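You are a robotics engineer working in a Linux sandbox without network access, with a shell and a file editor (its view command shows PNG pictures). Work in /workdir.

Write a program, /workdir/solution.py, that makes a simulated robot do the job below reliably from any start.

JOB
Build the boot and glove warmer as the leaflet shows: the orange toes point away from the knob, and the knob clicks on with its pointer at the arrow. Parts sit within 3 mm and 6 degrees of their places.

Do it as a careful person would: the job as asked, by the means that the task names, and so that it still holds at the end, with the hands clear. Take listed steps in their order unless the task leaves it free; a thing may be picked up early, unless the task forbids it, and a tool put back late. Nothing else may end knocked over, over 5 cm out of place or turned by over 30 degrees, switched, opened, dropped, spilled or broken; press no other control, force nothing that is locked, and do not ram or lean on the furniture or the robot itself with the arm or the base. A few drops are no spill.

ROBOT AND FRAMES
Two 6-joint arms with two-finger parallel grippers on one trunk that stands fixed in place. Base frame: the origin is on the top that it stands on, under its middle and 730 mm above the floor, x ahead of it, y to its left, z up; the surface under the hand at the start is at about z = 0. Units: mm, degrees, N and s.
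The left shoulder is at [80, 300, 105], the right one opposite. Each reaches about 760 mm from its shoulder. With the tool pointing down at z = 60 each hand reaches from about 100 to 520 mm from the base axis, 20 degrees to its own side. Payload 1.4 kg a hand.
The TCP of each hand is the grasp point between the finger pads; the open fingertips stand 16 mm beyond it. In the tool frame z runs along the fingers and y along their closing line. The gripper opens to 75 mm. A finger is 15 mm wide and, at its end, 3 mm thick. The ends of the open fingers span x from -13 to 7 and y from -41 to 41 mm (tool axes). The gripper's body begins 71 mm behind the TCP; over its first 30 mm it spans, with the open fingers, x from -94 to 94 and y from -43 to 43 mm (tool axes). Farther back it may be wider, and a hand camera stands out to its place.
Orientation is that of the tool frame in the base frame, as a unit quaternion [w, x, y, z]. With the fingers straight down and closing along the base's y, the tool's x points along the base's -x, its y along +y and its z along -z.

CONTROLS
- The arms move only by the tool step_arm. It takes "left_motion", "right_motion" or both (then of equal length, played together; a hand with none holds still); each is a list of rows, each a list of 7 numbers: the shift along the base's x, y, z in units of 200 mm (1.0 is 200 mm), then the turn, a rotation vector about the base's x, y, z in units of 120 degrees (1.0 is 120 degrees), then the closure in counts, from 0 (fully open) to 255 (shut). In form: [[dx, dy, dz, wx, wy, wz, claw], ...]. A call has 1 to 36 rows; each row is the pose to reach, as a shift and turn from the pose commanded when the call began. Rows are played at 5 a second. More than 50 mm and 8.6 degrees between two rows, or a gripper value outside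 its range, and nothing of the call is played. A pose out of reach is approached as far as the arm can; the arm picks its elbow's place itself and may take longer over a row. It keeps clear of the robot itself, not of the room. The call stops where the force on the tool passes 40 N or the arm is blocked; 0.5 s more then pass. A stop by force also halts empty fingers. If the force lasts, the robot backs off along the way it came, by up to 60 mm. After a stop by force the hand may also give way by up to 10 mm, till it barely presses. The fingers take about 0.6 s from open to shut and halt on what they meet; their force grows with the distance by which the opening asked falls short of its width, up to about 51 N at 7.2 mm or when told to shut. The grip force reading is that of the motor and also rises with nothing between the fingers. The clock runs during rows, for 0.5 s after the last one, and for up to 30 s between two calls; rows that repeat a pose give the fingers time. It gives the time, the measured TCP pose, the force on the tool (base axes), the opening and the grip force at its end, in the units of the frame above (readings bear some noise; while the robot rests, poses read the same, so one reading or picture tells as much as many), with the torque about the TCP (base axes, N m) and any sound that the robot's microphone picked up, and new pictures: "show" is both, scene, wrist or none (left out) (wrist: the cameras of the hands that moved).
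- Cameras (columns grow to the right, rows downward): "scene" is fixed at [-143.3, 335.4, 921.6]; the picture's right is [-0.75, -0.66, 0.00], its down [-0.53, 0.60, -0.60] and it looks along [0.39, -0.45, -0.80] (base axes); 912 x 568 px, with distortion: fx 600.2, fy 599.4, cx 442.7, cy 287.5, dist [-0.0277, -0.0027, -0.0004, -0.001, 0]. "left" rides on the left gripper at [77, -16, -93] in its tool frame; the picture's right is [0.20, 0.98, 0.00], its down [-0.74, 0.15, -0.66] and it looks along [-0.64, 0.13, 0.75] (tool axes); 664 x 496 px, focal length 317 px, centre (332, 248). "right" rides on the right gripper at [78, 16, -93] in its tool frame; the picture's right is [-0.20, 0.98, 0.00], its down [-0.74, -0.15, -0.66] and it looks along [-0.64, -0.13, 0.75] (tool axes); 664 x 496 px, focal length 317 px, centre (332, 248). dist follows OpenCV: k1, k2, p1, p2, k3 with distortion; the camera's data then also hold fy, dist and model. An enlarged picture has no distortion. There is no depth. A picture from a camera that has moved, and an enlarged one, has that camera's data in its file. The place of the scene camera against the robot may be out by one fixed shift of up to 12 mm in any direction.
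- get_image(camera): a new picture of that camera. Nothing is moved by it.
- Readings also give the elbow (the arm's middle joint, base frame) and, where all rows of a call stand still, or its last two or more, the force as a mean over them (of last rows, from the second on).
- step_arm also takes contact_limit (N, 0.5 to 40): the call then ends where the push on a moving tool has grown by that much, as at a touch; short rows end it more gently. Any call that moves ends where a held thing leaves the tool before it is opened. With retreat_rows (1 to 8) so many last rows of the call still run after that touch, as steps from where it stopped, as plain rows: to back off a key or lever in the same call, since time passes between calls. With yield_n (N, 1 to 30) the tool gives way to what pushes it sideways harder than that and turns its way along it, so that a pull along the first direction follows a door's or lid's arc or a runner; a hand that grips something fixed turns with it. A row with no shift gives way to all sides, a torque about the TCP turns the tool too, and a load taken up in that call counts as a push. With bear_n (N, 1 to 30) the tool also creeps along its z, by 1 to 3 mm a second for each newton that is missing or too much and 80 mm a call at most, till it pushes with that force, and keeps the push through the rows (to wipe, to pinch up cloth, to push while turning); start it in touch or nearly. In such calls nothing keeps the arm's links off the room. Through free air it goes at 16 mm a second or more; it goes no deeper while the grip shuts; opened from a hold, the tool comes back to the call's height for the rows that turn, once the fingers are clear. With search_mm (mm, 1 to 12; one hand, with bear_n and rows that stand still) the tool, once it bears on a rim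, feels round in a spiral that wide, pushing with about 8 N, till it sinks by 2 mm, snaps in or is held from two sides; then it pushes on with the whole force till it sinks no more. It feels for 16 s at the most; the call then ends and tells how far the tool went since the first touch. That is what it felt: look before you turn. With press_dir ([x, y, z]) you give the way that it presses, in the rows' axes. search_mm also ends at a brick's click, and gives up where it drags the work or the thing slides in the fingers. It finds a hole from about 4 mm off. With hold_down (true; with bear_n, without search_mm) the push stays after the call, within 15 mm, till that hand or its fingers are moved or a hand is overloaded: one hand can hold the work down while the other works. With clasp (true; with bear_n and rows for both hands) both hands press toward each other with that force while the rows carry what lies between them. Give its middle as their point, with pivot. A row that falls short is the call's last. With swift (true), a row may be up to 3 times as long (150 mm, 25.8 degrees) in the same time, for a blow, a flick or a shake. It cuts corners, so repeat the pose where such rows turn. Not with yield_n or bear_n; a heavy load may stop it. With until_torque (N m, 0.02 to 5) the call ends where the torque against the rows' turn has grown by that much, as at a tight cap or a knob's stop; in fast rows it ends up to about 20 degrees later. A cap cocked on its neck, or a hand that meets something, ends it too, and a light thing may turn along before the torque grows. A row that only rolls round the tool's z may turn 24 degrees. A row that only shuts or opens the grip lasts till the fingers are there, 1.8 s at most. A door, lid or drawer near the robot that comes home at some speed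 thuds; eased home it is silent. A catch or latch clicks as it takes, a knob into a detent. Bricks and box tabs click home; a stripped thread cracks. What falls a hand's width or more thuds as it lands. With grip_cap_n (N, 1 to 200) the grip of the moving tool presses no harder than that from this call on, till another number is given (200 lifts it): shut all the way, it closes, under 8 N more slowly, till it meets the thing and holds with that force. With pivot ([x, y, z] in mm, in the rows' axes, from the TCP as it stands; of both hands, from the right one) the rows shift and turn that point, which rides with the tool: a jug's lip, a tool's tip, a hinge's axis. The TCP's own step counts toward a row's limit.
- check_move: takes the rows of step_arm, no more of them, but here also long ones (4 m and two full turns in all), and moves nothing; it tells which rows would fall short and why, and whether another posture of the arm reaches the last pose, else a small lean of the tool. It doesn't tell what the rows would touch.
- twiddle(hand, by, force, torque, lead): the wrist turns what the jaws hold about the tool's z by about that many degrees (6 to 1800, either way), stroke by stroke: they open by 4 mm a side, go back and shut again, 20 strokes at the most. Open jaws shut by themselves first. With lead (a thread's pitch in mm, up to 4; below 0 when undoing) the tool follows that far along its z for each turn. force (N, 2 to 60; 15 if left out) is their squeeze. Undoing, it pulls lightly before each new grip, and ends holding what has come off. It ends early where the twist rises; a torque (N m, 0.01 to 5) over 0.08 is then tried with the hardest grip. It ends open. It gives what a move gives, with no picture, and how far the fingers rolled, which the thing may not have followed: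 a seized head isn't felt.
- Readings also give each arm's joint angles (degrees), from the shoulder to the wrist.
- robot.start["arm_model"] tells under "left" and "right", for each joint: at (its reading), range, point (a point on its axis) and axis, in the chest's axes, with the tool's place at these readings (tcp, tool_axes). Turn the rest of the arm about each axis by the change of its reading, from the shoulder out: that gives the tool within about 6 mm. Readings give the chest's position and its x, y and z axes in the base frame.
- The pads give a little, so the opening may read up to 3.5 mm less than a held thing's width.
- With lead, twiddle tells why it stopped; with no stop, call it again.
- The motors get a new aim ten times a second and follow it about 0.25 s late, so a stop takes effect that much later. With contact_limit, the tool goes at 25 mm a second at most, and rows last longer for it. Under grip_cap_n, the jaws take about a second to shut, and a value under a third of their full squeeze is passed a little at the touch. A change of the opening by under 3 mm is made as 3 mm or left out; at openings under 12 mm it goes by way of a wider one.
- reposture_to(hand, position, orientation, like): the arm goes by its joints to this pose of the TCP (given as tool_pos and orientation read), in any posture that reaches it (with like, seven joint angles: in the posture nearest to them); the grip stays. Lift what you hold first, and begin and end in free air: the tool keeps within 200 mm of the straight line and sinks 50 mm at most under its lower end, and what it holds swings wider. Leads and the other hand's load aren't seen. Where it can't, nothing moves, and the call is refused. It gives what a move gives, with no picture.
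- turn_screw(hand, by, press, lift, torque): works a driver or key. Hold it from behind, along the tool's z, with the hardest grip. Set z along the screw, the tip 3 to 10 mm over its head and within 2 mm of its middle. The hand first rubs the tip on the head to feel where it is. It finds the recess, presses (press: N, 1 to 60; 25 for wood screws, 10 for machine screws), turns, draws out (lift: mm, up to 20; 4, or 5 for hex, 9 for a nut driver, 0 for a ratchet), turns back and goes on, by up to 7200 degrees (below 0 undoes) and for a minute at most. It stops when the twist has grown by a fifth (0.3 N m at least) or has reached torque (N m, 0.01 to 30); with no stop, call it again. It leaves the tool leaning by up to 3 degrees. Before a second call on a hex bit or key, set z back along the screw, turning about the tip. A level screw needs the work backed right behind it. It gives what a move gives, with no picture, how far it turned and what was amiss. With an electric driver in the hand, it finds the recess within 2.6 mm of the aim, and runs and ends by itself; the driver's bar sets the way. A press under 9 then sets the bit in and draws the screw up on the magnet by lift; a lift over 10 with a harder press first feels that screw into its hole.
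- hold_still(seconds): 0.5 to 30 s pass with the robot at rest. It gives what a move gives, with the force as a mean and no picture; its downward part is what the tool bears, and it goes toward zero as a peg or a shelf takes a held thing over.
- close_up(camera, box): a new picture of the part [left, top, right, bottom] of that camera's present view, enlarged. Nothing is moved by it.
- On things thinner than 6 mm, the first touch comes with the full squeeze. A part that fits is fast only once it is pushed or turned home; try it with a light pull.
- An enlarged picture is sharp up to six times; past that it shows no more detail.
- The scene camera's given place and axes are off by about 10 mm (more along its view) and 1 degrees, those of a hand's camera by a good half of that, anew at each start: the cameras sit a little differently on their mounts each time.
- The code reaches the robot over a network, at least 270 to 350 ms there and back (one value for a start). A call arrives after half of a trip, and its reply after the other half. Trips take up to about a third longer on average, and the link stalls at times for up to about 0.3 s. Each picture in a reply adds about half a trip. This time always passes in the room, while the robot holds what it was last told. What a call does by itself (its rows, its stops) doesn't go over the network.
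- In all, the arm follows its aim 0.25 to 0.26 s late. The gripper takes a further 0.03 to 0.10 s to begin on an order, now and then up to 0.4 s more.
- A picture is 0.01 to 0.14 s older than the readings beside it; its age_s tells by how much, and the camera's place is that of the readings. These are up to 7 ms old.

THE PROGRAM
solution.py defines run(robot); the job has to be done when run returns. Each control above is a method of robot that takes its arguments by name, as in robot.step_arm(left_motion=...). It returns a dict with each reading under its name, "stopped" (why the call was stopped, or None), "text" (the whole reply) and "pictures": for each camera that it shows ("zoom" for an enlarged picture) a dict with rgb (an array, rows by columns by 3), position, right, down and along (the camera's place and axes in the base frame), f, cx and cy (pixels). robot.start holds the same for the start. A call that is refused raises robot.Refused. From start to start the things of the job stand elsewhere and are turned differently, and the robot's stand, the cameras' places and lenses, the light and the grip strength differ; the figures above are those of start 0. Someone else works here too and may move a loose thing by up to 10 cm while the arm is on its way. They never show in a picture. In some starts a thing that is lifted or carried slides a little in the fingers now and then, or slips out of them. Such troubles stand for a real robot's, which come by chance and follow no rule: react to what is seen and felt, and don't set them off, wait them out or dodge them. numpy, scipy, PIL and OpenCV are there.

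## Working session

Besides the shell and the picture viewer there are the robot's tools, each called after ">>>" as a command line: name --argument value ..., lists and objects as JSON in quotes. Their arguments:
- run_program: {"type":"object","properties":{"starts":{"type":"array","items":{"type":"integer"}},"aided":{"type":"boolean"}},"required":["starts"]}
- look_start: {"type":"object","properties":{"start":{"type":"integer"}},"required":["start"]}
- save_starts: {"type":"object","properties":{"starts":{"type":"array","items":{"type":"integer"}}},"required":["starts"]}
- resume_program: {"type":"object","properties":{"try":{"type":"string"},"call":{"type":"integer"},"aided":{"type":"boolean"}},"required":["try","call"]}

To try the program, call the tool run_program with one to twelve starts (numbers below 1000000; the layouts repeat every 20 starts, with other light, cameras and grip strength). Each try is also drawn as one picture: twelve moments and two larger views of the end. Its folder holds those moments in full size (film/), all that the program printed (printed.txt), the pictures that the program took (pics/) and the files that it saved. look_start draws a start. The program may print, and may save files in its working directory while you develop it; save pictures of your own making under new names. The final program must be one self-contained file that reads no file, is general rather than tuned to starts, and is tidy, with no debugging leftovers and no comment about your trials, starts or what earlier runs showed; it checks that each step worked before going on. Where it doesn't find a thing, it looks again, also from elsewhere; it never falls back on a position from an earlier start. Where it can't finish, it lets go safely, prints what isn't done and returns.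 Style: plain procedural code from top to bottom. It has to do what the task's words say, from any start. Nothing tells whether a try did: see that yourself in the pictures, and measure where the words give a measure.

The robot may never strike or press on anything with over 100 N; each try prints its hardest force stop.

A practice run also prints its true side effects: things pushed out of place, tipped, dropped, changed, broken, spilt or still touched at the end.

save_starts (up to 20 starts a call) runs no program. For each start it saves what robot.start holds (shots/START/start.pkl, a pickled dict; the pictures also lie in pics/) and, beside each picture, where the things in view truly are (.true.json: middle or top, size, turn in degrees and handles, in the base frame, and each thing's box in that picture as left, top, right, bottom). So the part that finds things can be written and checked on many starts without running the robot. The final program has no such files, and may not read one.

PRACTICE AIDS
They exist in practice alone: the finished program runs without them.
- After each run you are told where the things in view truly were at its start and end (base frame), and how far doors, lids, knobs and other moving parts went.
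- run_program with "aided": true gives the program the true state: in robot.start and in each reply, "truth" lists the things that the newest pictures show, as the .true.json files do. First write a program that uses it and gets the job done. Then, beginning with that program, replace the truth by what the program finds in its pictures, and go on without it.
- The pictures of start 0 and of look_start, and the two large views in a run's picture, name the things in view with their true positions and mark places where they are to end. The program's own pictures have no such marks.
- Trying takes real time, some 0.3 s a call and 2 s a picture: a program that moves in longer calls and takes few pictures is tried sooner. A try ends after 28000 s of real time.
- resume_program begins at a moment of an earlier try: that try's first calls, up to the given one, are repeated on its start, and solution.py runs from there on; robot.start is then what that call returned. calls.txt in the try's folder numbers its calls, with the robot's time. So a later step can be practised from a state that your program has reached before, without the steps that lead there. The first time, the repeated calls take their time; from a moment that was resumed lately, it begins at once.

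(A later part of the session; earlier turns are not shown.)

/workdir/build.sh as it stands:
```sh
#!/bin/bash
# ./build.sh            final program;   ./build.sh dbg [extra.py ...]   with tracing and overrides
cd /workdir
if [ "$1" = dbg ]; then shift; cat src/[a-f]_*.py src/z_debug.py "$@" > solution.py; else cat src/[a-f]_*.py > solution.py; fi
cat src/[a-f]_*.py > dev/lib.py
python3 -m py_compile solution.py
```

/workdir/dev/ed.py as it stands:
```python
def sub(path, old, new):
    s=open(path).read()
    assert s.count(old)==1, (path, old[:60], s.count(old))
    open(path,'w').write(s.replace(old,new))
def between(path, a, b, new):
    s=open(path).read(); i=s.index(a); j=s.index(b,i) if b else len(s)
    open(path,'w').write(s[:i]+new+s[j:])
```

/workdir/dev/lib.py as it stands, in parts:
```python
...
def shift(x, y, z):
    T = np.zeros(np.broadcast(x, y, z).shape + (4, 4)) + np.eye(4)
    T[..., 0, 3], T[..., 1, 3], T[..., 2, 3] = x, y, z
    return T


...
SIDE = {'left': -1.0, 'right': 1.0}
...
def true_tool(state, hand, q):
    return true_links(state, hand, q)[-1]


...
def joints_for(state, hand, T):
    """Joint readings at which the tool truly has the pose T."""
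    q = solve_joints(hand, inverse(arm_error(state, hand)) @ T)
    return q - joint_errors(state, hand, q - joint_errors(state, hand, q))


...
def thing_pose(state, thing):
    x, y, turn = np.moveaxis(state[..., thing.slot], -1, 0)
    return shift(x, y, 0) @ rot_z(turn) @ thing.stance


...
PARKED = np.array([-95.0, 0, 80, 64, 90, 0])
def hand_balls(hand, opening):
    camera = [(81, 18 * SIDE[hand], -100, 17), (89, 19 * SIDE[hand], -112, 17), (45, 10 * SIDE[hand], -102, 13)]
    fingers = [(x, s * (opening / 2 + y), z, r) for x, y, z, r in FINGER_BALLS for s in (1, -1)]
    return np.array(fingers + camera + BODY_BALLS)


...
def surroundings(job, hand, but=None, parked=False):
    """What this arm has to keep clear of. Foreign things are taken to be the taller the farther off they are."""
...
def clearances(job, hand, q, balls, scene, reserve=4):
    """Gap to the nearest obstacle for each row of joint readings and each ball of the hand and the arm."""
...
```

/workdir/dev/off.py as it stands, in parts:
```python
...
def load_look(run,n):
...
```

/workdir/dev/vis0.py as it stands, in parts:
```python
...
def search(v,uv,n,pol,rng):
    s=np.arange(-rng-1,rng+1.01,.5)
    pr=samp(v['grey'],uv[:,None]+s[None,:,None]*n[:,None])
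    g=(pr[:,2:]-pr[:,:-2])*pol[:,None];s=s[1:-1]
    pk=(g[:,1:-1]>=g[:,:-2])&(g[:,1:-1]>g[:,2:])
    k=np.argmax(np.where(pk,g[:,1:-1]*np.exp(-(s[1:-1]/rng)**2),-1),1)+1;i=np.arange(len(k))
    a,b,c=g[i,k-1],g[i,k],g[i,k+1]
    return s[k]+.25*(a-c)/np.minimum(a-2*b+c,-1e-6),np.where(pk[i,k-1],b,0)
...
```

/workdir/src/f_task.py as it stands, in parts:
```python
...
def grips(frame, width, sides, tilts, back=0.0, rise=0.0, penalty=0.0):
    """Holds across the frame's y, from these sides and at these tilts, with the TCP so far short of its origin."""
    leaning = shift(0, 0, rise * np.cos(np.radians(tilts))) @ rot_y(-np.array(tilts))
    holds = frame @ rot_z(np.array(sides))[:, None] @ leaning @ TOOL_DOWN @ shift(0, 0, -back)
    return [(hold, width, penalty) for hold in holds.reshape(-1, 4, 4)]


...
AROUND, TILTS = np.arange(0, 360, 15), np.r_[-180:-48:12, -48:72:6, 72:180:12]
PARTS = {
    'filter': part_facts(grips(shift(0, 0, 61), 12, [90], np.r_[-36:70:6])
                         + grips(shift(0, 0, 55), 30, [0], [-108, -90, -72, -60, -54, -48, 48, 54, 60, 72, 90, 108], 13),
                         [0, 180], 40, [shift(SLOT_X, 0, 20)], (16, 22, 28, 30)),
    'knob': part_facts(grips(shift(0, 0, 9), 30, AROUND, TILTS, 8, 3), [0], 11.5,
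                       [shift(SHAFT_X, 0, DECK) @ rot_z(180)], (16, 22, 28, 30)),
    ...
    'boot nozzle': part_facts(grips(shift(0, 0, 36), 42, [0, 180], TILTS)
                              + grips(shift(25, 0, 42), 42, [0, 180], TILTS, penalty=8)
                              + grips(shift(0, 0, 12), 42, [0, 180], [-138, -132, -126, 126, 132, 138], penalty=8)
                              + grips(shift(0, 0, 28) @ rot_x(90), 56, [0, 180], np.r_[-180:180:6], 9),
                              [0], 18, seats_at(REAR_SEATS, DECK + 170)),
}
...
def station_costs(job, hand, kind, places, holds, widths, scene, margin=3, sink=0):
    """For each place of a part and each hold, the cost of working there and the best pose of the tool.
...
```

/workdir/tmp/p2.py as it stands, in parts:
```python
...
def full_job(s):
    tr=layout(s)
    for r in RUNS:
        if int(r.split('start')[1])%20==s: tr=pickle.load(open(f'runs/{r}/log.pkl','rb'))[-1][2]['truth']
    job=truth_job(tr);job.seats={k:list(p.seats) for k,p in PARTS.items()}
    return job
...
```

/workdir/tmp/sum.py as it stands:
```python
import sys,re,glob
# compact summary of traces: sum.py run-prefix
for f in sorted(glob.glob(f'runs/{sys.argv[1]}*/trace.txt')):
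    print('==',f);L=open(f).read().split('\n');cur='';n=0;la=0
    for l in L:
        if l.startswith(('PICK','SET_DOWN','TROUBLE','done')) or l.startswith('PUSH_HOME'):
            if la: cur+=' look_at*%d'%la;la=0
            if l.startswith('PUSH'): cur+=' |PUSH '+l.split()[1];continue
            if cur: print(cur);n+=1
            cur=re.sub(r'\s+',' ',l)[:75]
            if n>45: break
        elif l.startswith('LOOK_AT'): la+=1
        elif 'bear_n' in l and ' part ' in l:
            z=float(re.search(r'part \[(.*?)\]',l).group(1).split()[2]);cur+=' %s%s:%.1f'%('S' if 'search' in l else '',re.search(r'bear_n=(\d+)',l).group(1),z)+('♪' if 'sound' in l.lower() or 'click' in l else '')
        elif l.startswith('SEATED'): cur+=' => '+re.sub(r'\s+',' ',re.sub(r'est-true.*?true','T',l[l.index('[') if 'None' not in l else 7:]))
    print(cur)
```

>>> save_starts --starts '[63,43,1003,1023,1043,1063,1083,1103,1123,1143,1163,1183,1011,1031,1051,1071,1091,1111,1131,1151]'

```text
shots/63: start.pkl, pics/000_scene.true.json, pics/000_right.true.json, pics/000_left.true.json
shots/43: start.pkl, pics/000_scene.true.json, pics/000_right.true.json, pics/000_left.true.json
shots/1003: start.pkl, pics/000_scene.true.json, pics/000_right.true.json, pics/000_left.true.json
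shots/1023: start.pkl, pics/000_scene.true.json, pics/000_right.true.json, pics/000_left.true.json
shots/1043: start.pkl, pics/000_scene.true.json, pics/000_right.true.json, pics/000_left.true.json
shots/1063: start.pkl, pics/000_scene.true.json, pics/000_right.true.json, pics/000_left.true.json
shots/1083: start.pkl, pics/000_scene.true.json, pics/000_right.true.json, pics/000_left.true.json
shots/1103: start.pkl, pics/000_scene.true.json, pics/000_right.true.json, pics/000_left.true.json
shots/1123: start.pkl, pics/000_scene.true.json, pics/000_right.true.json, pics/000_left.true.json
shots/1143: start.pkl, pics/000_scene.true.json, pics/000_right.true.json, pics/000_left.true.json
shots/1163: start.pkl, pics/000_scene.true.json, pics/000_right.true.json, pics/000_left.true.json
shots/1183: start.pkl, pics/000_scene.true.json, pics/000_right.true.json, pics/000_left.true.json
shots/1011: start.pkl, pics/000_scene.true.json, pics/000_right.true.json, pics/000_left.true.json
shots/1031: start.pkl, pics/000_scene.true.json, pics/000_right.true.json, pics/000_left.true.json
shots/1051: start.pkl, pics/000_scene.true.json, pics/000_right.true.json, pics/000_left.true.json
shots/1071: start.pkl, pics/000_scene.true.json, pics/000_right.true.json, pics/000_left.true.json
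shots/1091: start.pkl, pics/000_scene.true.json, pics/000_right.true.json, pics/000_left.true.json
shots/1111: start.pkl, pics/000_scene.true.json, pics/000_right.true.json, pics/000_left.true.json
shots/1131: start.pkl, pics/000_scene.true.json, pics/000_right.true.json, pics/000_left.true.json
shots/1151: start.pkl, pics/000_scene.true.json, pics/000_right.true.json, pics/000_left.true.json
```

```bash
cd /workdir && python3 - <<'EOF'
import cv2,numpy as np
S=[63,43,1003,1023,1043,1063,1083,1103,1123,1143,1163,1183,1011,1031,1051,1071,1091,1111,1131,1151]
ims=[]
for s in S:
    for h in ('left','right'):
        im=cv2.resize(cv2.imread(f'shots/{s}/pics/000_{h}.png'),(184,138),interpolation=cv2.INTER_AREA);cv2.putText(im,f'{s}{h[0]}',(2,12),0,.4,(0,0,255));ims.append(im)
cv2.imwrite('tmp/b.png',np.vstack([np.hstack(ims[i:i+8]) for i in range(0,40,8)]))
EOF
```

```text
(no output)
```

View /workdir/tmp/b.png

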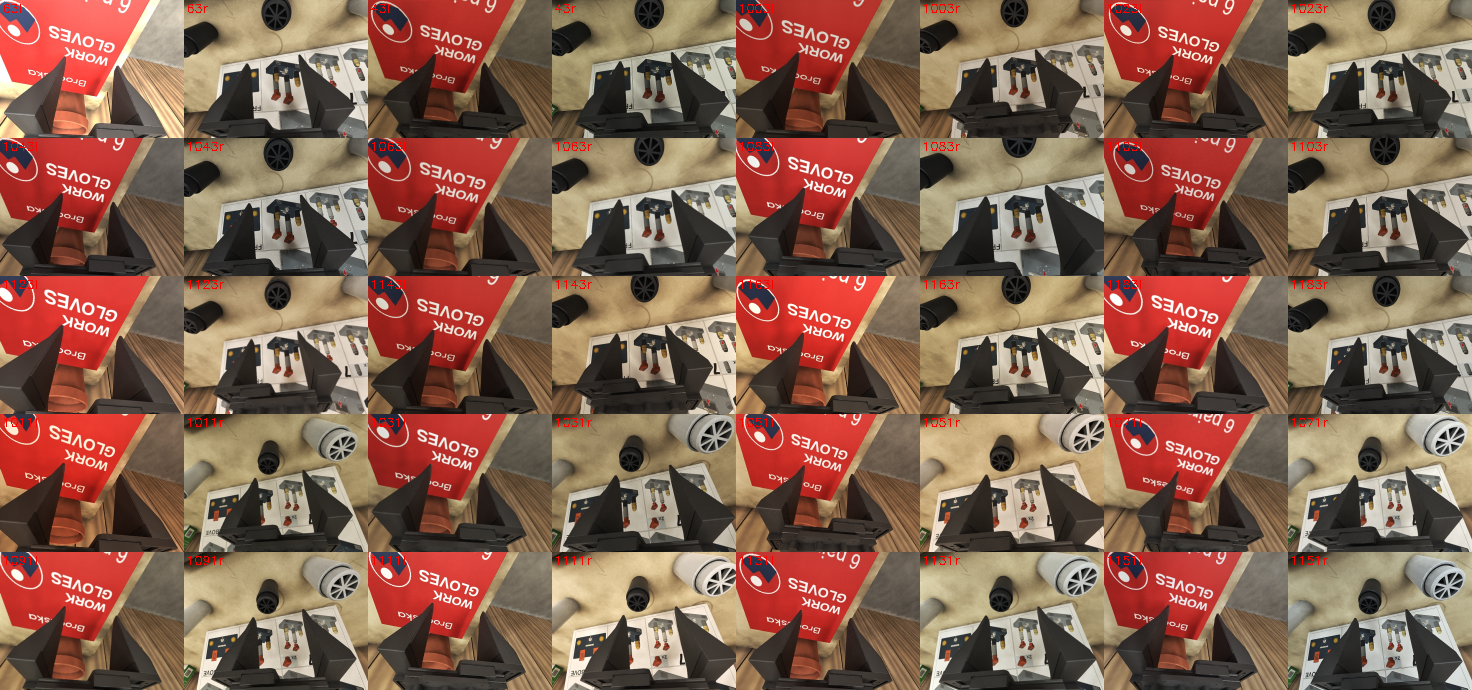

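>>> save_starts --starts '[2000,2001,2002,2003,2004,2005,2006,2007,2008,2009,2010,2011,2012,2013,2014,2015,2016,2017,2018,2019]'

```text
shots/2000: start.pkl, pics/000_scene.true.json, pics/000_right.true.json, pics/000_left.true.json
shots/2001: start.pkl, pics/000_scene.true.json, pics/000_right.true.json, pics/000_left.true.json
shots/2002: start.pkl, pics/000_scene.true.json, pics/000_right.true.json, pics/000_left.true.json
shots/2003: start.pkl, pics/000_scene.true.json, pics/000_right.true.json, pics/000_left.true.json
shots/2004: start.pkl, pics/000_scene.true.json, pics/000_right.true.json, pics/000_left.true.json
shots/2005: start.pkl, pics/000_scene.true.json, pics/000_right.true.json, pics/000_left.true.json
shots/2006: start.pkl, pics/000_scene.true.json, pics/000_right.true.json, pics/000_left.true.json
shots/2007: start.pkl, pics/000_scene.true.json, pics/000_right.true.json, pics/000_left.true.json
shots/2008: start.pkl, pics/000_scene.true.json, pics/000_right.true.json, pics/000_left.true.json
shots/2009: start.pkl, pics/000_scene.true.json, pics/000_right.true.json, pics/000_left.true.json
shots/2010: start.pkl, pics/000_scene.true.json, pics/000_right.true.json, pics/000_left.true.json
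shots/2011: start.pkl, pics/000_scene.true.json, pics/000_right.true.json, pics/000_left.true.json
shots/2012: start.pkl, pics/000_scene.true.json, pics/000_right.true.json, pics/000_left.true.json
shots/2013: start.pkl, pics/000_scene.true.json, pics/000_right.true.json, pics/000_left.true.json
shots/2014: start.pkl, pics/000_scene.true.json, pics/000_right.true.json, pics/000_left.true.json
shots/2015: start.pkl, pics/000_scene.true.json, pics/000_right.true.json, pics/000_left.true.json
shots/2016: start.pkl, pics/000_scene.true.json, pics/000_right.true.json, pics/000_left.true.json
shots/2017: start.pkl, pics/000_scene.true.json, pics/000_right.true.json, pics/000_left.true.json
shots/2018: start.pkl, pics/000_scene.true.json, pics/000_right.true.json, pics/000_left.true.json
shots/2019: start.pkl, pics/000_scene.true.json, pics/000_right.true.json, pics/000_left.true.json
```

>>> save_starts --starts '[2020,2021,2022,2023,2024,2025,2026,2027,2028,2029,2030,2031,2032,2033,2034,2035,2036,2037,2038,2039]'

```text
shots/2020: start.pkl, pics/000_scene.true.json, pics/000_right.true.json, pics/000_left.true.json
shots/2021: start.pkl, pics/000_scene.true.json, pics/000_right.true.json, pics/000_left.true.json
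shots/2022: start.pkl, pics/000_scene.true.json, pics/000_right.true.json, pics/000_left.true.json
shots/2023: start.pkl, pics/000_scene.true.json, pics/000_right.true.json, pics/000_left.true.json
shots/2024: start.pkl, pics/000_scene.true.json, pics/000_right.true.json, pics/000_left.true.json
shots/2025: start.pkl, pics/000_scene.true.json, pics/000_right.true.json, pics/000_left.true.json
shots/2026: start.pkl, pics/000_scene.true.json, pics/000_right.true.json, pics/000_left.true.json
shots/2027: start.pkl, pics/000_scene.true.json, pics/000_right.true.json, pics/000_left.true.json
shots/2028: start.pkl, pics/000_scene.true.json, pics/000_right.true.json, pics/000_left.true.json
shots/2029: start.pkl, pics/000_scene.true.json, pics/000_right.true.json, pics/000_left.true.json
shots/2030: start.pkl, pics/000_scene.true.json, pics/000_right.true.json, pics/000_left.true.json
shots/2031: start.pkl, pics/000_scene.true.json, pics/000_right.true.json, pics/000_left.true.json
shots/2032: start.pkl, pics/000_scene.true.json, pics/000_right.true.json, pics/000_left.true.json
shots/2033: start.pkl, pics/000_scene.true.json, pics/000_right.true.json, pics/000_left.true.json
shots/2034: start.pkl, pics/000_scene.true.json, pics/000_right.true.json, pics/000_left.true.json
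shots/2035: start.pkl, pics/000_scene.true.json, pics/000_right.true.json, pics/000_left.true.json
shots/2036: start.pkl, pics/000_scene.true.json, pics/000_right.true.json, pics/000_left.true.json
shots/2037: start.pkl, pics/000_scene.true.json, pics/000_right.true.json, pics/000_left.true.json
shots/2038: start.pkl, pics/000_scene.true.json, pics/000_right.true.json, pics/000_left.true.json
shots/2039: start.pkl, pics/000_scene.true.json, pics/000_right.true.json, pics/000_left.true.json
```

>>> save_starts --starts '[2040,2041,2042,2043,2044,2045,2046,2047,2048,2049,2050,2051,2052,2053,2054,2055,2056,2057,2058,2059]'

```text
shots/2040: start.pkl, pics/000_scene.true.json, pics/000_right.true.json, pics/000_left.true.json
shots/2041: start.pkl, pics/000_scene.true.json, pics/000_right.true.json, pics/000_left.true.json
shots/2042: start.pkl, pics/000_scene.true.json, pics/000_right.true.json, pics/000_left.true.json
shots/2043: start.pkl, pics/000_scene.true.json, pics/000_right.true.json, pics/000_left.true.json
shots/2044: start.pkl, pics/000_scene.true.json, pics/000_right.true.json, pics/000_left.true.json
shots/2045: start.pkl, pics/000_scene.true.json, pics/000_right.true.json, pics/000_left.true.json
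shots/2046: start.pkl, pics/000_scene.true.json, pics/000_right.true.json, pics/000_left.true.json
shots/2047: start.pkl, pics/000_scene.true.json, pics/000_right.true.json, pics/000_left.true.json
shots/2048: start.pkl, pics/000_scene.true.json, pics/000_right.true.json, pics/000_left.true.json
shots/2049: start.pkl, pics/000_scene.true.json, pics/000_right.true.json, pics/000_left.true.json
shots/2050: start.pkl, pics/000_scene.true.json, pics/000_right.true.json, pics/000_left.true.json
shots/2051: start.pkl, pics/000_scene.true.json, pics/000_right.true.json, pics/000_left.true.json
shots/2052: start.pkl, pics/000_scene.true.json, pics/000_right.true.json, pics/000_left.true.json
shots/2053: start.pkl, pics/000_scene.true.json, pics/000_right.true.json, pics/000_left.true.json
shots/2054: start.pkl, pics/000_scene.true.json, pics/000_right.true.json, pics/000_left.true.json
shots/2055: start.pkl, pics/000_scene.true.json, pics/000_right.true.json, pics/000_left.true.json
shots/2056: start.pkl, pics/000_scene.true.json, pics/000_right.true.json, pics/000_left.true.json
shots/2057: start.pkl, pics/000_scene.true.json, pics/000_right.true.json, pics/000_left.true.json
shots/2058: start.pkl, pics/000_scene.true.json, pics/000_right.true.json, pics/000_left.true.json
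shots/2059: start.pkl, pics/000_scene.true.json, pics/000_right.true.json, pics/000_left.true.json
```

```bash
cd /workdir && python3 - <<'EOF'
import cv2,numpy as np
S=list(range(2000,2060))
ims=[]
for s in S:
    for h in ('left','right'):
        im=cv2.resize(cv2.imread(f'shots/{s}/pics/000_{h}.png'),(120,90),interpolation=cv2.INTER_AREA);cv2.putText(im,f'{s%100}{h[0]}',(2,12),0,.4,(0,0,255));ims.append(im)
cv2.imwrite('tmp/b.png',np.vstack([np.hstack(ims[i:i+12]) for i in range(0,120,12)]))
EOF
```

```text
(no output)
```

View /workdir/tmp/b.png

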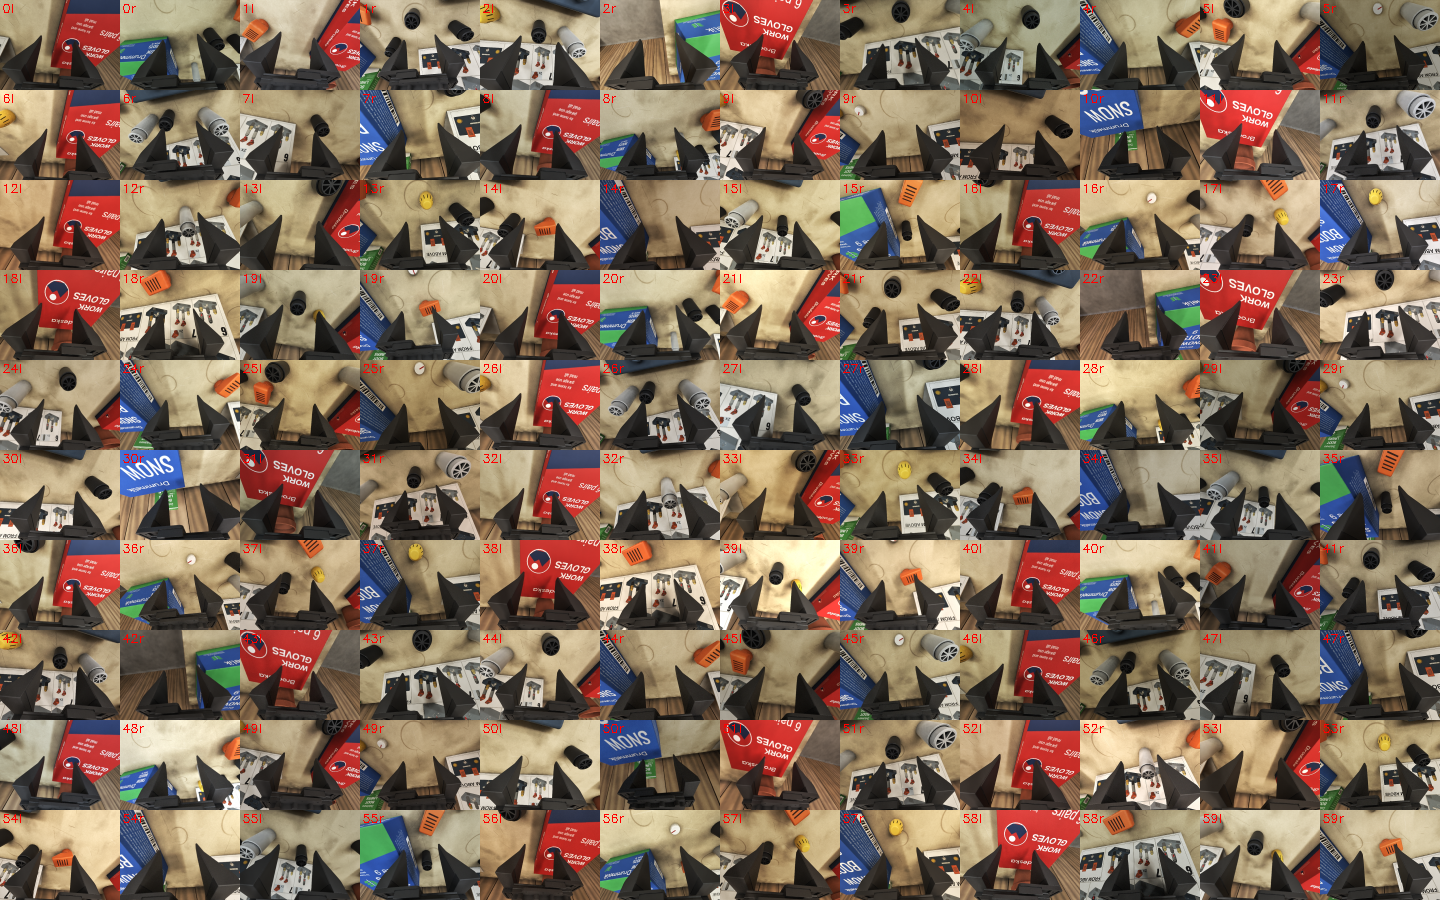

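```bash
cd /workdir; grep -h -B4 "^TROUBLE.*held up" runs/014_start69/trace.txt runs/014_start72/trace.txt | cut -c1-230
```

```text
  c45 t138.7 r n2 [ 31.6 175.5  71.1]  F [-0.2  3.1  5.7] w 51.8   right hand out of reach, approached as far as the arm can: row 1 (row 1: the arm would meet the robot's body; short by 7.0 mm and 0.0 degrees)
  c46 t139.8 r n2 [ 31.6 175.5  71.1]  F [-0.6  2.5  5.7] w 51.8   right hand out of reach, approached as far as the arm can: row 1 (row 1: the arm would meet the robot's body; short by 9.0 mm and 0.0 degrees)
  c47 t141.0 r n2 [ 31.6 175.5  71.1]  F [0.1 2.8 5.1] w 51.8   right hand out of reach, approached as far as the arm can: row 1 (row 1: the arm would meet the robot's body; short by 9.0 mm and 0.0 degrees)
  c48 t142.0 r n2 [ 31.6 175.5  71.1]  F [-0.8  3.   4.3] w 51.8   right hand out of reach, approached as far as the arm can: row 1 (row 1: the arm would meet the robot's body; short by 9.0 mm and 0.0 degrees)
TROUBLE c48 the right arm was held up on its way
--
  c419 t848.6 r n3 [ 36.5 174.3  71.7]  F [ 0.6 -1.2  4.2] w 52.2   right hand out of reach, approached as far as the arm can: row 1 (row 1: the arm would meet the robot's body; short by 12.0 mm and 0.0 degrees)
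  c420 t849.7 r n3 [ 36.5 174.3  71.7]  F [ 0.6 -1.6  3.2] w 52.2   right hand out of reach, approached as far as the arm can: row 1 (row 1: the arm would meet the robot's body; short by 11.0 mm and 0.0 degrees)
  c421 t850.8 r n3 [ 36.5 174.3  71.7]  F [ 0.1 -0.8  2.6] w 52.2   right hand out of reach, approached as far as the arm can: row 1 (row 1: the arm would meet the robot's body; short by 12.0 mm and 0.0 degrees)
  c422 t851.9 r n3 [ 36.5 174.3  71.7]  F [ 1.1 -1.8  3. ] w 52.2   right hand out of reach, approached as far as the arm can: row 1 (row 1: the arm would meet the robot's body; short by 12.0 mm and 0.0 degrees)
TROUBLE c422 the right arm was held up on its way
--
  c433 t883.0 l n1 [ 11.1 183.1  73.3]  F [ 0.4 -0.4  1.1] w 51.8   left hand out of reach, approached as far as the arm can: row 1 (row 1: the arm would meet the robot's body; short by 8.0 mm and 1.0 degrees)
  c434 t884.1 l n1 [ 11.1 183.1  73.3]  F [-0.7 -1.   0.5] w 51.8   left hand out of reach, approached as far as the arm can: row 1 (row 1: the arm would meet the robot's body; short by 9.0 mm and 1.0 degrees)
  c435 t885.3 l n1 [ 11.1 183.1  73.3]  F [0.1 0.4 0.8] w 51.8   left hand out of reach, approached as far as the arm can: row 1 (row 1: the arm would meet the robot's body; short by 10.0 mm and 1.0 degrees)
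  c436 t886.4 l n1 [ 11.1 183.1  73.3]  F [-0.6  0.8  1.4] w 51.8   left hand out of reach, approached as far as the arm can: row 1 (row 1: the arm would meet the robot's body; short by 9.0 mm and 1.0 degrees)
TROUBLE c436 the left arm was held up on its way
--
  c466 t981.4 l n3 [ 11.5 185.2  75. ]  F [ 0.4  0.4 -0.6] w 51.8   left hand out of reach, approached as far as the arm can: row 1 (row 1: the arm would meet the robot's body; short by 11.0 mm and 0.0 degrees)
  c467 t982.5 l n3 [ 11.5 185.2  75. ]  F [-0.4  0.6  0.7] w 51.8   left hand out of reach, approached as far as the arm can: row 1 (row 1: the arm would meet the robot's body; short by 11.0 mm and 0.0 degrees)
  c468 t983.6 l n3 [ 11.5 185.2  75. ]  F [-0.2  0.3  0.1] w 51.8   left hand out of reach, approached as far as the arm can: row 1 (row 1: the arm would meet the robot's body; short by 12.0 mm and 0.0 degrees)
  c469 t984.8 l n3 [ 11.5 185.2  75. ]  F [-1.1  0.4  0.5] w 51.8   left hand out of reach, approached as far as the arm can: row 1 (row 1: the arm would meet the robot's body; short by 11.0 mm and 0.0 degrees)
TROUBLE c469 the left arm was held up on its way
--
  c482 t1019.4 r n3 [ 33.8 173.   74.5]  F [0.4 0.4 1.4] w 51.8   right hand out of reach, approached as far as the arm can: row 1 (row 1: the arm would meet the robot's body; short by 12.0 mm and 0.0 degrees)
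  c483 t1020.4 r n3 [ 33.8 173.   74.5]  F [ 0.2 -0.3  1.7] w 51.8   right hand out of reach, approached as far as the arm can: row 1 (row 1: the arm would meet the robot's body; short by 13.0 mm and 0.0 degrees)
  c484 t1021.5 r n3 [ 33.8 173.   74.5]  F [ 0.7 -0.2  0.6] w 51.8   right hand out of reach, approached as far as the arm can: row 1 (row 1: the arm would meet the robot's body; short by 12.0 mm and 0.0 degrees)
  c485 t1022.7 r n3 [ 33.8 173.   74.5]  F [ 0.1 -0.4  1.8] w 51.8   right hand out of reach, approached as far as the arm can: row 1 (row 1: the arm would meet the robot's body; short by 14.0 mm and 0.0 degrees)
TROUBLE c485 the right arm was held up on its way
--
  c70 t189.2 r n1 [ 130.9 -375.6   43.1]  F [-1.1 -0.2  0.2] w 40.0   right hand out of reach, approached as far as the arm can: row 1 (row 1: the arm would meet the robot's body; short by 7.0 mm and 0.0 degrees)
  c71 t190.2 r n1 [ 130.9 -375.6   43.1]  F [-0.5 -1.   0.7] w 40.0   right hand out of reach, approached as far as the arm can: row 1 (row 1: the arm would meet the robot's body; short by 7.0 mm and 0.0 degrees)
  c72 t191.3 r n1 [ 130.9 -375.6   43.1]  F [-1.7  0.1  1.6] w 40.0   right hand out of reach, approached as far as the arm can: row 1 (row 1: the arm would meet the robot's body; short by 7.0 mm and 0.0 degrees)
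  c73 t192.4 r n1 [ 130.9 -375.6   43.1]  F [-0.6 -0.1  0. ] w 40.0   right hand out of reach, approached as far as the arm can: row 1 (row 1: the arm would meet the robot's body; short by 7.0 mm and 0.0 degrees)
TROUBLE c73 the right arm was held up on its way
--
  c112 t264.3 r n1 [ 130.7 -375.1   29. ]  F [-0.3  0.7 -0.3] w 40.0   right hand out of reach, approached as far as the arm can: row 1 (row 1: the arm would meet the robot's body; short by 9.0 mm and 1.0 degrees)
  c113 t265.4 r n1 [ 130.7 -375.1   29. ]  F [0.9 0.1 0. ] w 40.0   right hand out of reach, approached as far as the arm can: row 1 (row 1: the arm would meet the robot's body; short by 9.0 mm and 1.0 degrees)
  c114 t266.5 r n1 [ 130.7 -375.1   29. ]  F [ 0.3 -0.1  0.7] w 40.0   right hand out of reach, approached as far as the arm can: row 1 (row 1: the arm would meet the robot's body; short by 9.0 mm and 1.0 degrees)
  c115 t267.6 r n1 [ 130.7 -375.1   29. ]  F [ 0.1 -0.2 -0.1] w 40.0   right hand out of reach, approached as far as the arm can: row 1 (row 1: the arm would meet the robot's body; short by 9.0 mm and 1.0 degrees)
TROUBLE c115 the right arm was held up on its way
```

```bash
cd /workdir && cat tmp/p5.py; cat > tmp/m5.py <<'EOF'
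import sys;sys.path.insert(0,'dev')
from off import *
import re
for run,kind in (('014_start69','boot nozzle'),('014_start72','knob')):
    L=open(f'runs/{run}/trace.txt').read().split('\n')
    for i,l in enumerate(L):
        if l.startswith('TROUBLE') and 'held up' in l:
            n=int([x for x in L[:i] if x.startswith(' LOOK')][-1].split()[1]);print([x for x in L[:i] if x.startswith('PICK')][-1])
            try: job,v=load_look(run,n)
            except Exception: continue
            h=v.hand;T=true_tool(job.state,h,v.q);p=np.array(re.search(r'\[(.*?)\]',L[i-1]).group(1).split(),float);T[:3,3]=p
            empty=SimpleNamespace(bodies=[],fields=[],other_q=PARKED);B=hand_balls(h,job.opening[h])
            for dz in (0,-5,-20):
                g=clearances(job,h,joints_for(job.state,h,shift(0,0,dz)@T)[None],B,empty,0)[0];k=g.argmin();print('   dz',dz,'gap %.1f'%g[k],B[k] if k<len(B) else k,end='')
            print()
EOF
python3 tmp/m5.py
```

```text
import sys;sys.path.insert(0,'tmp')
from p2 import *
rng=np.random.default_rng(0);kind=sys.argv[1];tot=np.zeros(3,int)
for s in range(20):
    job=full_job(s)
    if job.base is None: continue
    allthings=list(job.things);part=PARTS[kind];order=list(PARTS)
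    for th in [t for t in allthings if t.kind==kind]:
        x0=job.state[th.slot].copy();n=0
        for _ in range(200):
            a=rng.uniform(0,6.283);r=rng.uniform(45,100);job.state[th.slot]=x0+(r*np.cos(a),r*np.sin(a),rng.uniform(-20,20))
            job.things=allthings
            own=footprints(placed(thing_pose(job.state,th),own_bodies(th)),0)
            if (own&footprints(table_bodies(job,th)+[(STAND,np.eye(4))],3)).any() or (own&~job.bare).any() or job.state[th.slot][0]<-40: continue
            job.things=[t for t in allthings if t.kind not in order[:order.index(kind)]]
            lev=2
            for i,m in enumerate((3,0)):
                if min(station_costs(job,h,kind,[thing_pose(job.state,th)],part.holds,part.widths,later_scene(job,h,kind,th),m)[0].min() for h in SIDE)<np.inf: lev=i;break
            tot[lev]+=1;n+=1
            if lev==2: print(s,job.state[th.slot],'base',job.state[job.base.slot][:2])
            if n>=int(sys.argv[2]): break
        job.state[th.slot]=x0
print(kind,tot)
PICK c40 boot nozzle right at [ 35.1 174.7 158.4] tilt 0 TIGHT
   dz 0 gap 4.7 [ 3. 28. 11.  6.]   dz -5 gap 2.3 [ 3. 28. 11.  6.]   dz -20 gap -1.5 [ 4.  30.  -4.   6.5]
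PICK c409 boot nozzle right at [ 35.3 173.6 158.4] tilt -6 TIGHT
   dz 0 gap 3.6 [ 3. 28. 11.  6.]   dz -5 gap 1.1 [ 3. 28. 11.  6.]   dz -20 gap -2.0 [ 4.  30.  -4.   6.5]
PICK c422 boot nozzle left at [ 35.4 173.9 158.4] tilt 30 TIGHT
   dz 0 gap 6.2 [  1. -43. -53.  12.]   dz -5 gap 4.8 [  1. -43. -53.  12.]   dz -20 gap -1.6 [  4.  -30.   -4.    6.5]
PICK c451 boot nozzle left at [ 34.3 174.5 518.6] tilt 24 TIGHT
   dz 0 gap 5.4 [  1. -43. -53.  12.]   dz -5 gap 3.7 [  1. -43. -53.  12.]   dz -20 gap -3.3 [  4.  -30.   -4.    6.5]
PICK c469 boot nozzle right at [ 35.3 173.4 518.2] tilt -18 TIGHT
   dz 0 gap 5.4 [ 3. 28. 11.  6.]   dz -5 gap 1.6 [ 3. 28. 11.  6.]   dz -20 gap -0.6 [ 4.  30.  -4.   6.5]
PICK c62 knob right at [ 131.5 -375.3   65.9] tilt 6 TIGHT
   dz 0 gap 5.9 [  1. -37. -53.  12.]   dz -5 gap 4.8 [  2. -29. -27.   9.]   dz -20 gap 1.5 [  2. -29. -27.   9.]
PICK c105 knob right at [ 131.2 -375.    65.7] tilt 0 TIGHT
   dz 0 gap -0.9 [  81.   18. -100.   17.]   dz -5 gap -1.5 [  81.   18. -100.   17.]   dz -20 gap -8.0 [  3. -22.  11.   6.]
```

```bash
cd /workdir && for f in runs/01[0134]*/trace.txt; do grep "   base" $f | tail -n 30 | grep est-true | tail -n 1 | sed 's/.*est-true//; s/true.*//' | tr -d '\n'; done; echo; cat tmp/p1.py | head -40; python3 tmp/sum.py 014_start72 | head -9 | cut -c1-150
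```

```text
 [ 3.2 -2.6  1.9]  [-1.2  1.3  1.9]  [ 0.8 -0.5  1.9]  [ 1.4 -3.1  1.9]  [8.3 1.2 1.9]  [ 1.6 -2.4  1.9]  [-3.7 -0.5  1.9]  [ 5.1 -2.6  1.9]  [10.9 -0.4  1.9]  [-7.3  2.   1.9]  [ 1.4 -2.2  1.9]  [-3.6 -1.9  1.9]  [-10.5  -1.7   1.9]  [-2.  -1.8  1.9]  [ 0.8 -4.   1.9]  [-4.5  1.1  1.9]  [-11.1  -2.5   1.9]  [-5.5  2.5  1.9]  [ 1.3 -1.7  1.9]  [-3.1 -3.3  1.9]  [-2.8  0.6  1.9]  [10.9 -2.5  1.9]  [-5.9  1.4  1.9]  [-4.2 -0.8  1.9]  [-1.3 -5.6  1.9] 
import sys;sys.path.insert(0,'dev')
from off import *
import json,glob
def layout(s):
    T={}
    for x in sorted(glob.glob(f'shots/{s}/pics/*.true.json')):
        for t in json.load(open(x))['things']: T[(t['name'],tuple(t['centre']))]=t
    return list(T.values())
def truth_job(tr):
    job=newjob();job.bare[:]=True;job.random=np.random.default_rng(0);job.q={h:PARKED for h in SIDE}
    for t in tr:
        p=true_part(t)
        if p is None:
            if t['name']=='leaflet' or 1:
                T=shift(*t['centre'][:2],0)@rot_z(t['yaw']);L=apply(inverse(T),MAP_POINTS.reshape(-1,3)).reshape(MAP_CELLS+(3,))
                job.bare&=~((abs(L[...,0])<t['size'][0]/2+10)&(abs(L[...,1])<t['size'][1]/2+10))
            continue
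        if p.kind=='rest': continue
        th=add_thing(job,p.kind,*p.pose[:2,3],heading(p.pose),STANCES[p.kind][0],(1,1,1));th.unsure=False;job.things.append(th)
        if p.kind=='base': job.base=th
    return job
if __name__=='__main__':
  for s in range(20):
    tr=layout(s);print(s,len(tr),sorted(set(t['name'] for t in tr if true_part(t) is None)),{k:v-sum(1 for t in tr if true_part(t) and true_part(t).kind==k) for k,v in NEEDED.items() if v!=sum(1 for t in tr if true_part(t) and true_part(t).kind==k)})
== runs/014_start72/trace.txt
 look_at*2
PICK c35 boot nozzle left at [ 405.1 -113.2 166.4] tilt 30
SET_DOWN c51 [418.3 101.1 0. ] 2:-0.6
PICK c62 knob right at [ 131.5 -375.3 65.9] tilt 6 TIGHT
TROUBLE c73 the right arm was held up on its way
PICK c73 filter right at [ 95. -74.3 274.8] tilt 0 |PUSH c87 8:49.6 16:28.5 22:18.2 1:19.0 => [ 0.1 -0.1 -2.3 -0.9 -0. -0. ] 1.00/35 T [251.0, -201.0,
PICK c105 knob right at [ 131.2 -375. 65.7] tilt 0 TIGHT
TROUBLE c115 the right arm was held up on its way
```

```bash
cd /workdir && cat > tmp/e1.py <<'EOF'
import sys;sys.path.insert(0,'dev')
from ed import *
F='src/f_task.py'
sub(F,"""                              + grips(shift(25, 0, 42), 42, [0, 180], TILTS, penalty=8)
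""","""                              + grips(shift(25, 0, 42), 42, [0, 180], TILTS, penalty=8)
                              + grips(shift(42, 0, 47), 42, [0, 180], TILTS, penalty=16)
                              + grips(shift(-12, 0, 46), 42, [0, 180], TILTS, penalty=12)
""")
EOF
python3 tmp/e1.py; ./build.sh dbg; cat > tmp/p8.py <<'EOF'
# zone slack of each part under stand offsets
import sys;sys.path.insert(0,'tmp')
from p2 import *
from multiprocessing import Pool
cv2.setNumThreads(1)
_c=lib.clearances;R=[None]
lib.clearances=lambda job,h,q,b,s,reserve=4:_c(job,h,q,b,s,reserve if R[0] is None else R[0])
order=list(PARTS)
def level(job,th):
    kind=th.kind;part=PARTS[kind]
    for name,m,r in (('',3,None),('5',0,8),('3',0,6),('1',0,4),('-1',0,2),('-3',0,0)):
        R[0]=r
        if any(station_costs(job,h,kind,[thing_pose(job.state,th)],part.holds,part.widths,surroundings(job,h,th,parked=True),m)[0].min()<np.inf for h in SIDE): return name
    return 'NONE'
def one(s):
    job=full_job(s);out=[]
    if job.base is None: return '%d no base'%s
    allthings=list(job.things);x0=job.state.copy()
    for th in allthings:
        if th.kind=='base': continue
        res=[]
        for d in ((-12,0),(0,-4),(0,4),(12,0)):
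            job.state=x0.copy()
            for t in allthings: job.state[t.slot][:2]+=d
            job.things=[t for t in allthings if t.kind not in order[:order.index(th.kind)]]
            res.append(level(job,th))
        if any(res): out.append('%s %s %s'%(th.kind,x0[th.slot],res))
    return '%d n%d %s'%(s,len(allthings),out)
if __name__=='__main__':
    with Pool(2) as p:
        for r in p.imap(one,map(int,sys.argv[1:]) if sys.argv[1:] else range(20)): print(r,flush=True)
EOF
OMP_NUM_THREADS=1 timeout 570 python3 tmp/p8.py
```

```text
0 n13 []
1 n13 []
2 n13 ["filter [ 82. 436. 101.] ['', '5', '', '']"]
3 n13 []
4 n13 ["long tube [ 156. -326.  166.] ['5', '', '', '']"]
5 n13 []
6 n13 []
7 n13 ["knob [368.  25.  38.] ['', '5', '5', 'NONE']"]
8 no base
9 n13 ["short tube [ 152. -318.   53.] ['3', '', '', '']"]
10 n13 []
11 n13 []
12 n12 ["knob [ 136. -375.   66.] ['-3', '5', '5', '']"]
13 n12 []
14 n11 []
15 n13 []
16 no base
17 n13 []
18 n13 ["boot nozzle [ 333.3 -336.7  -80. ] ['', '', '', '5']"]
19 n13 []
```

```bash
cd /workdir && wc -l src/*.py && cat build.sh
```

```text
[ctx7] run 014 (60-63,69,70,72,73 aided): 60,61,70,72,73 OK; 62 boot twisted 7deg then lost; 63 boot (35,-106) not found; 69 held up/boot (10,180)
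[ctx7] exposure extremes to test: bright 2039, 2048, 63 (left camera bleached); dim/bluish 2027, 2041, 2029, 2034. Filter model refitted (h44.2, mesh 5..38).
  233 src/a_geom.py
  197 src/b_models.py
  361 src/c_vision.py
  320 src/d_detect.py
  311 src/e_motion.py
  428 src/f_task.py
  168 src/z_debug.py
 2018 total
#!/bin/bash
# ./build.sh            final program;   ./build.sh dbg [extra.py ...]   with tracing and overrides
cd /workdir
if [ "$1" = dbg ]; then shift; cat src/[a-f]_*.py src/z_debug.py "$@" > solution.py; else cat src/[a-f]_*.py > solution.py; fi
cat src/[a-f]_*.py > dev/lib.py
python3 -m py_compile solution.py
```

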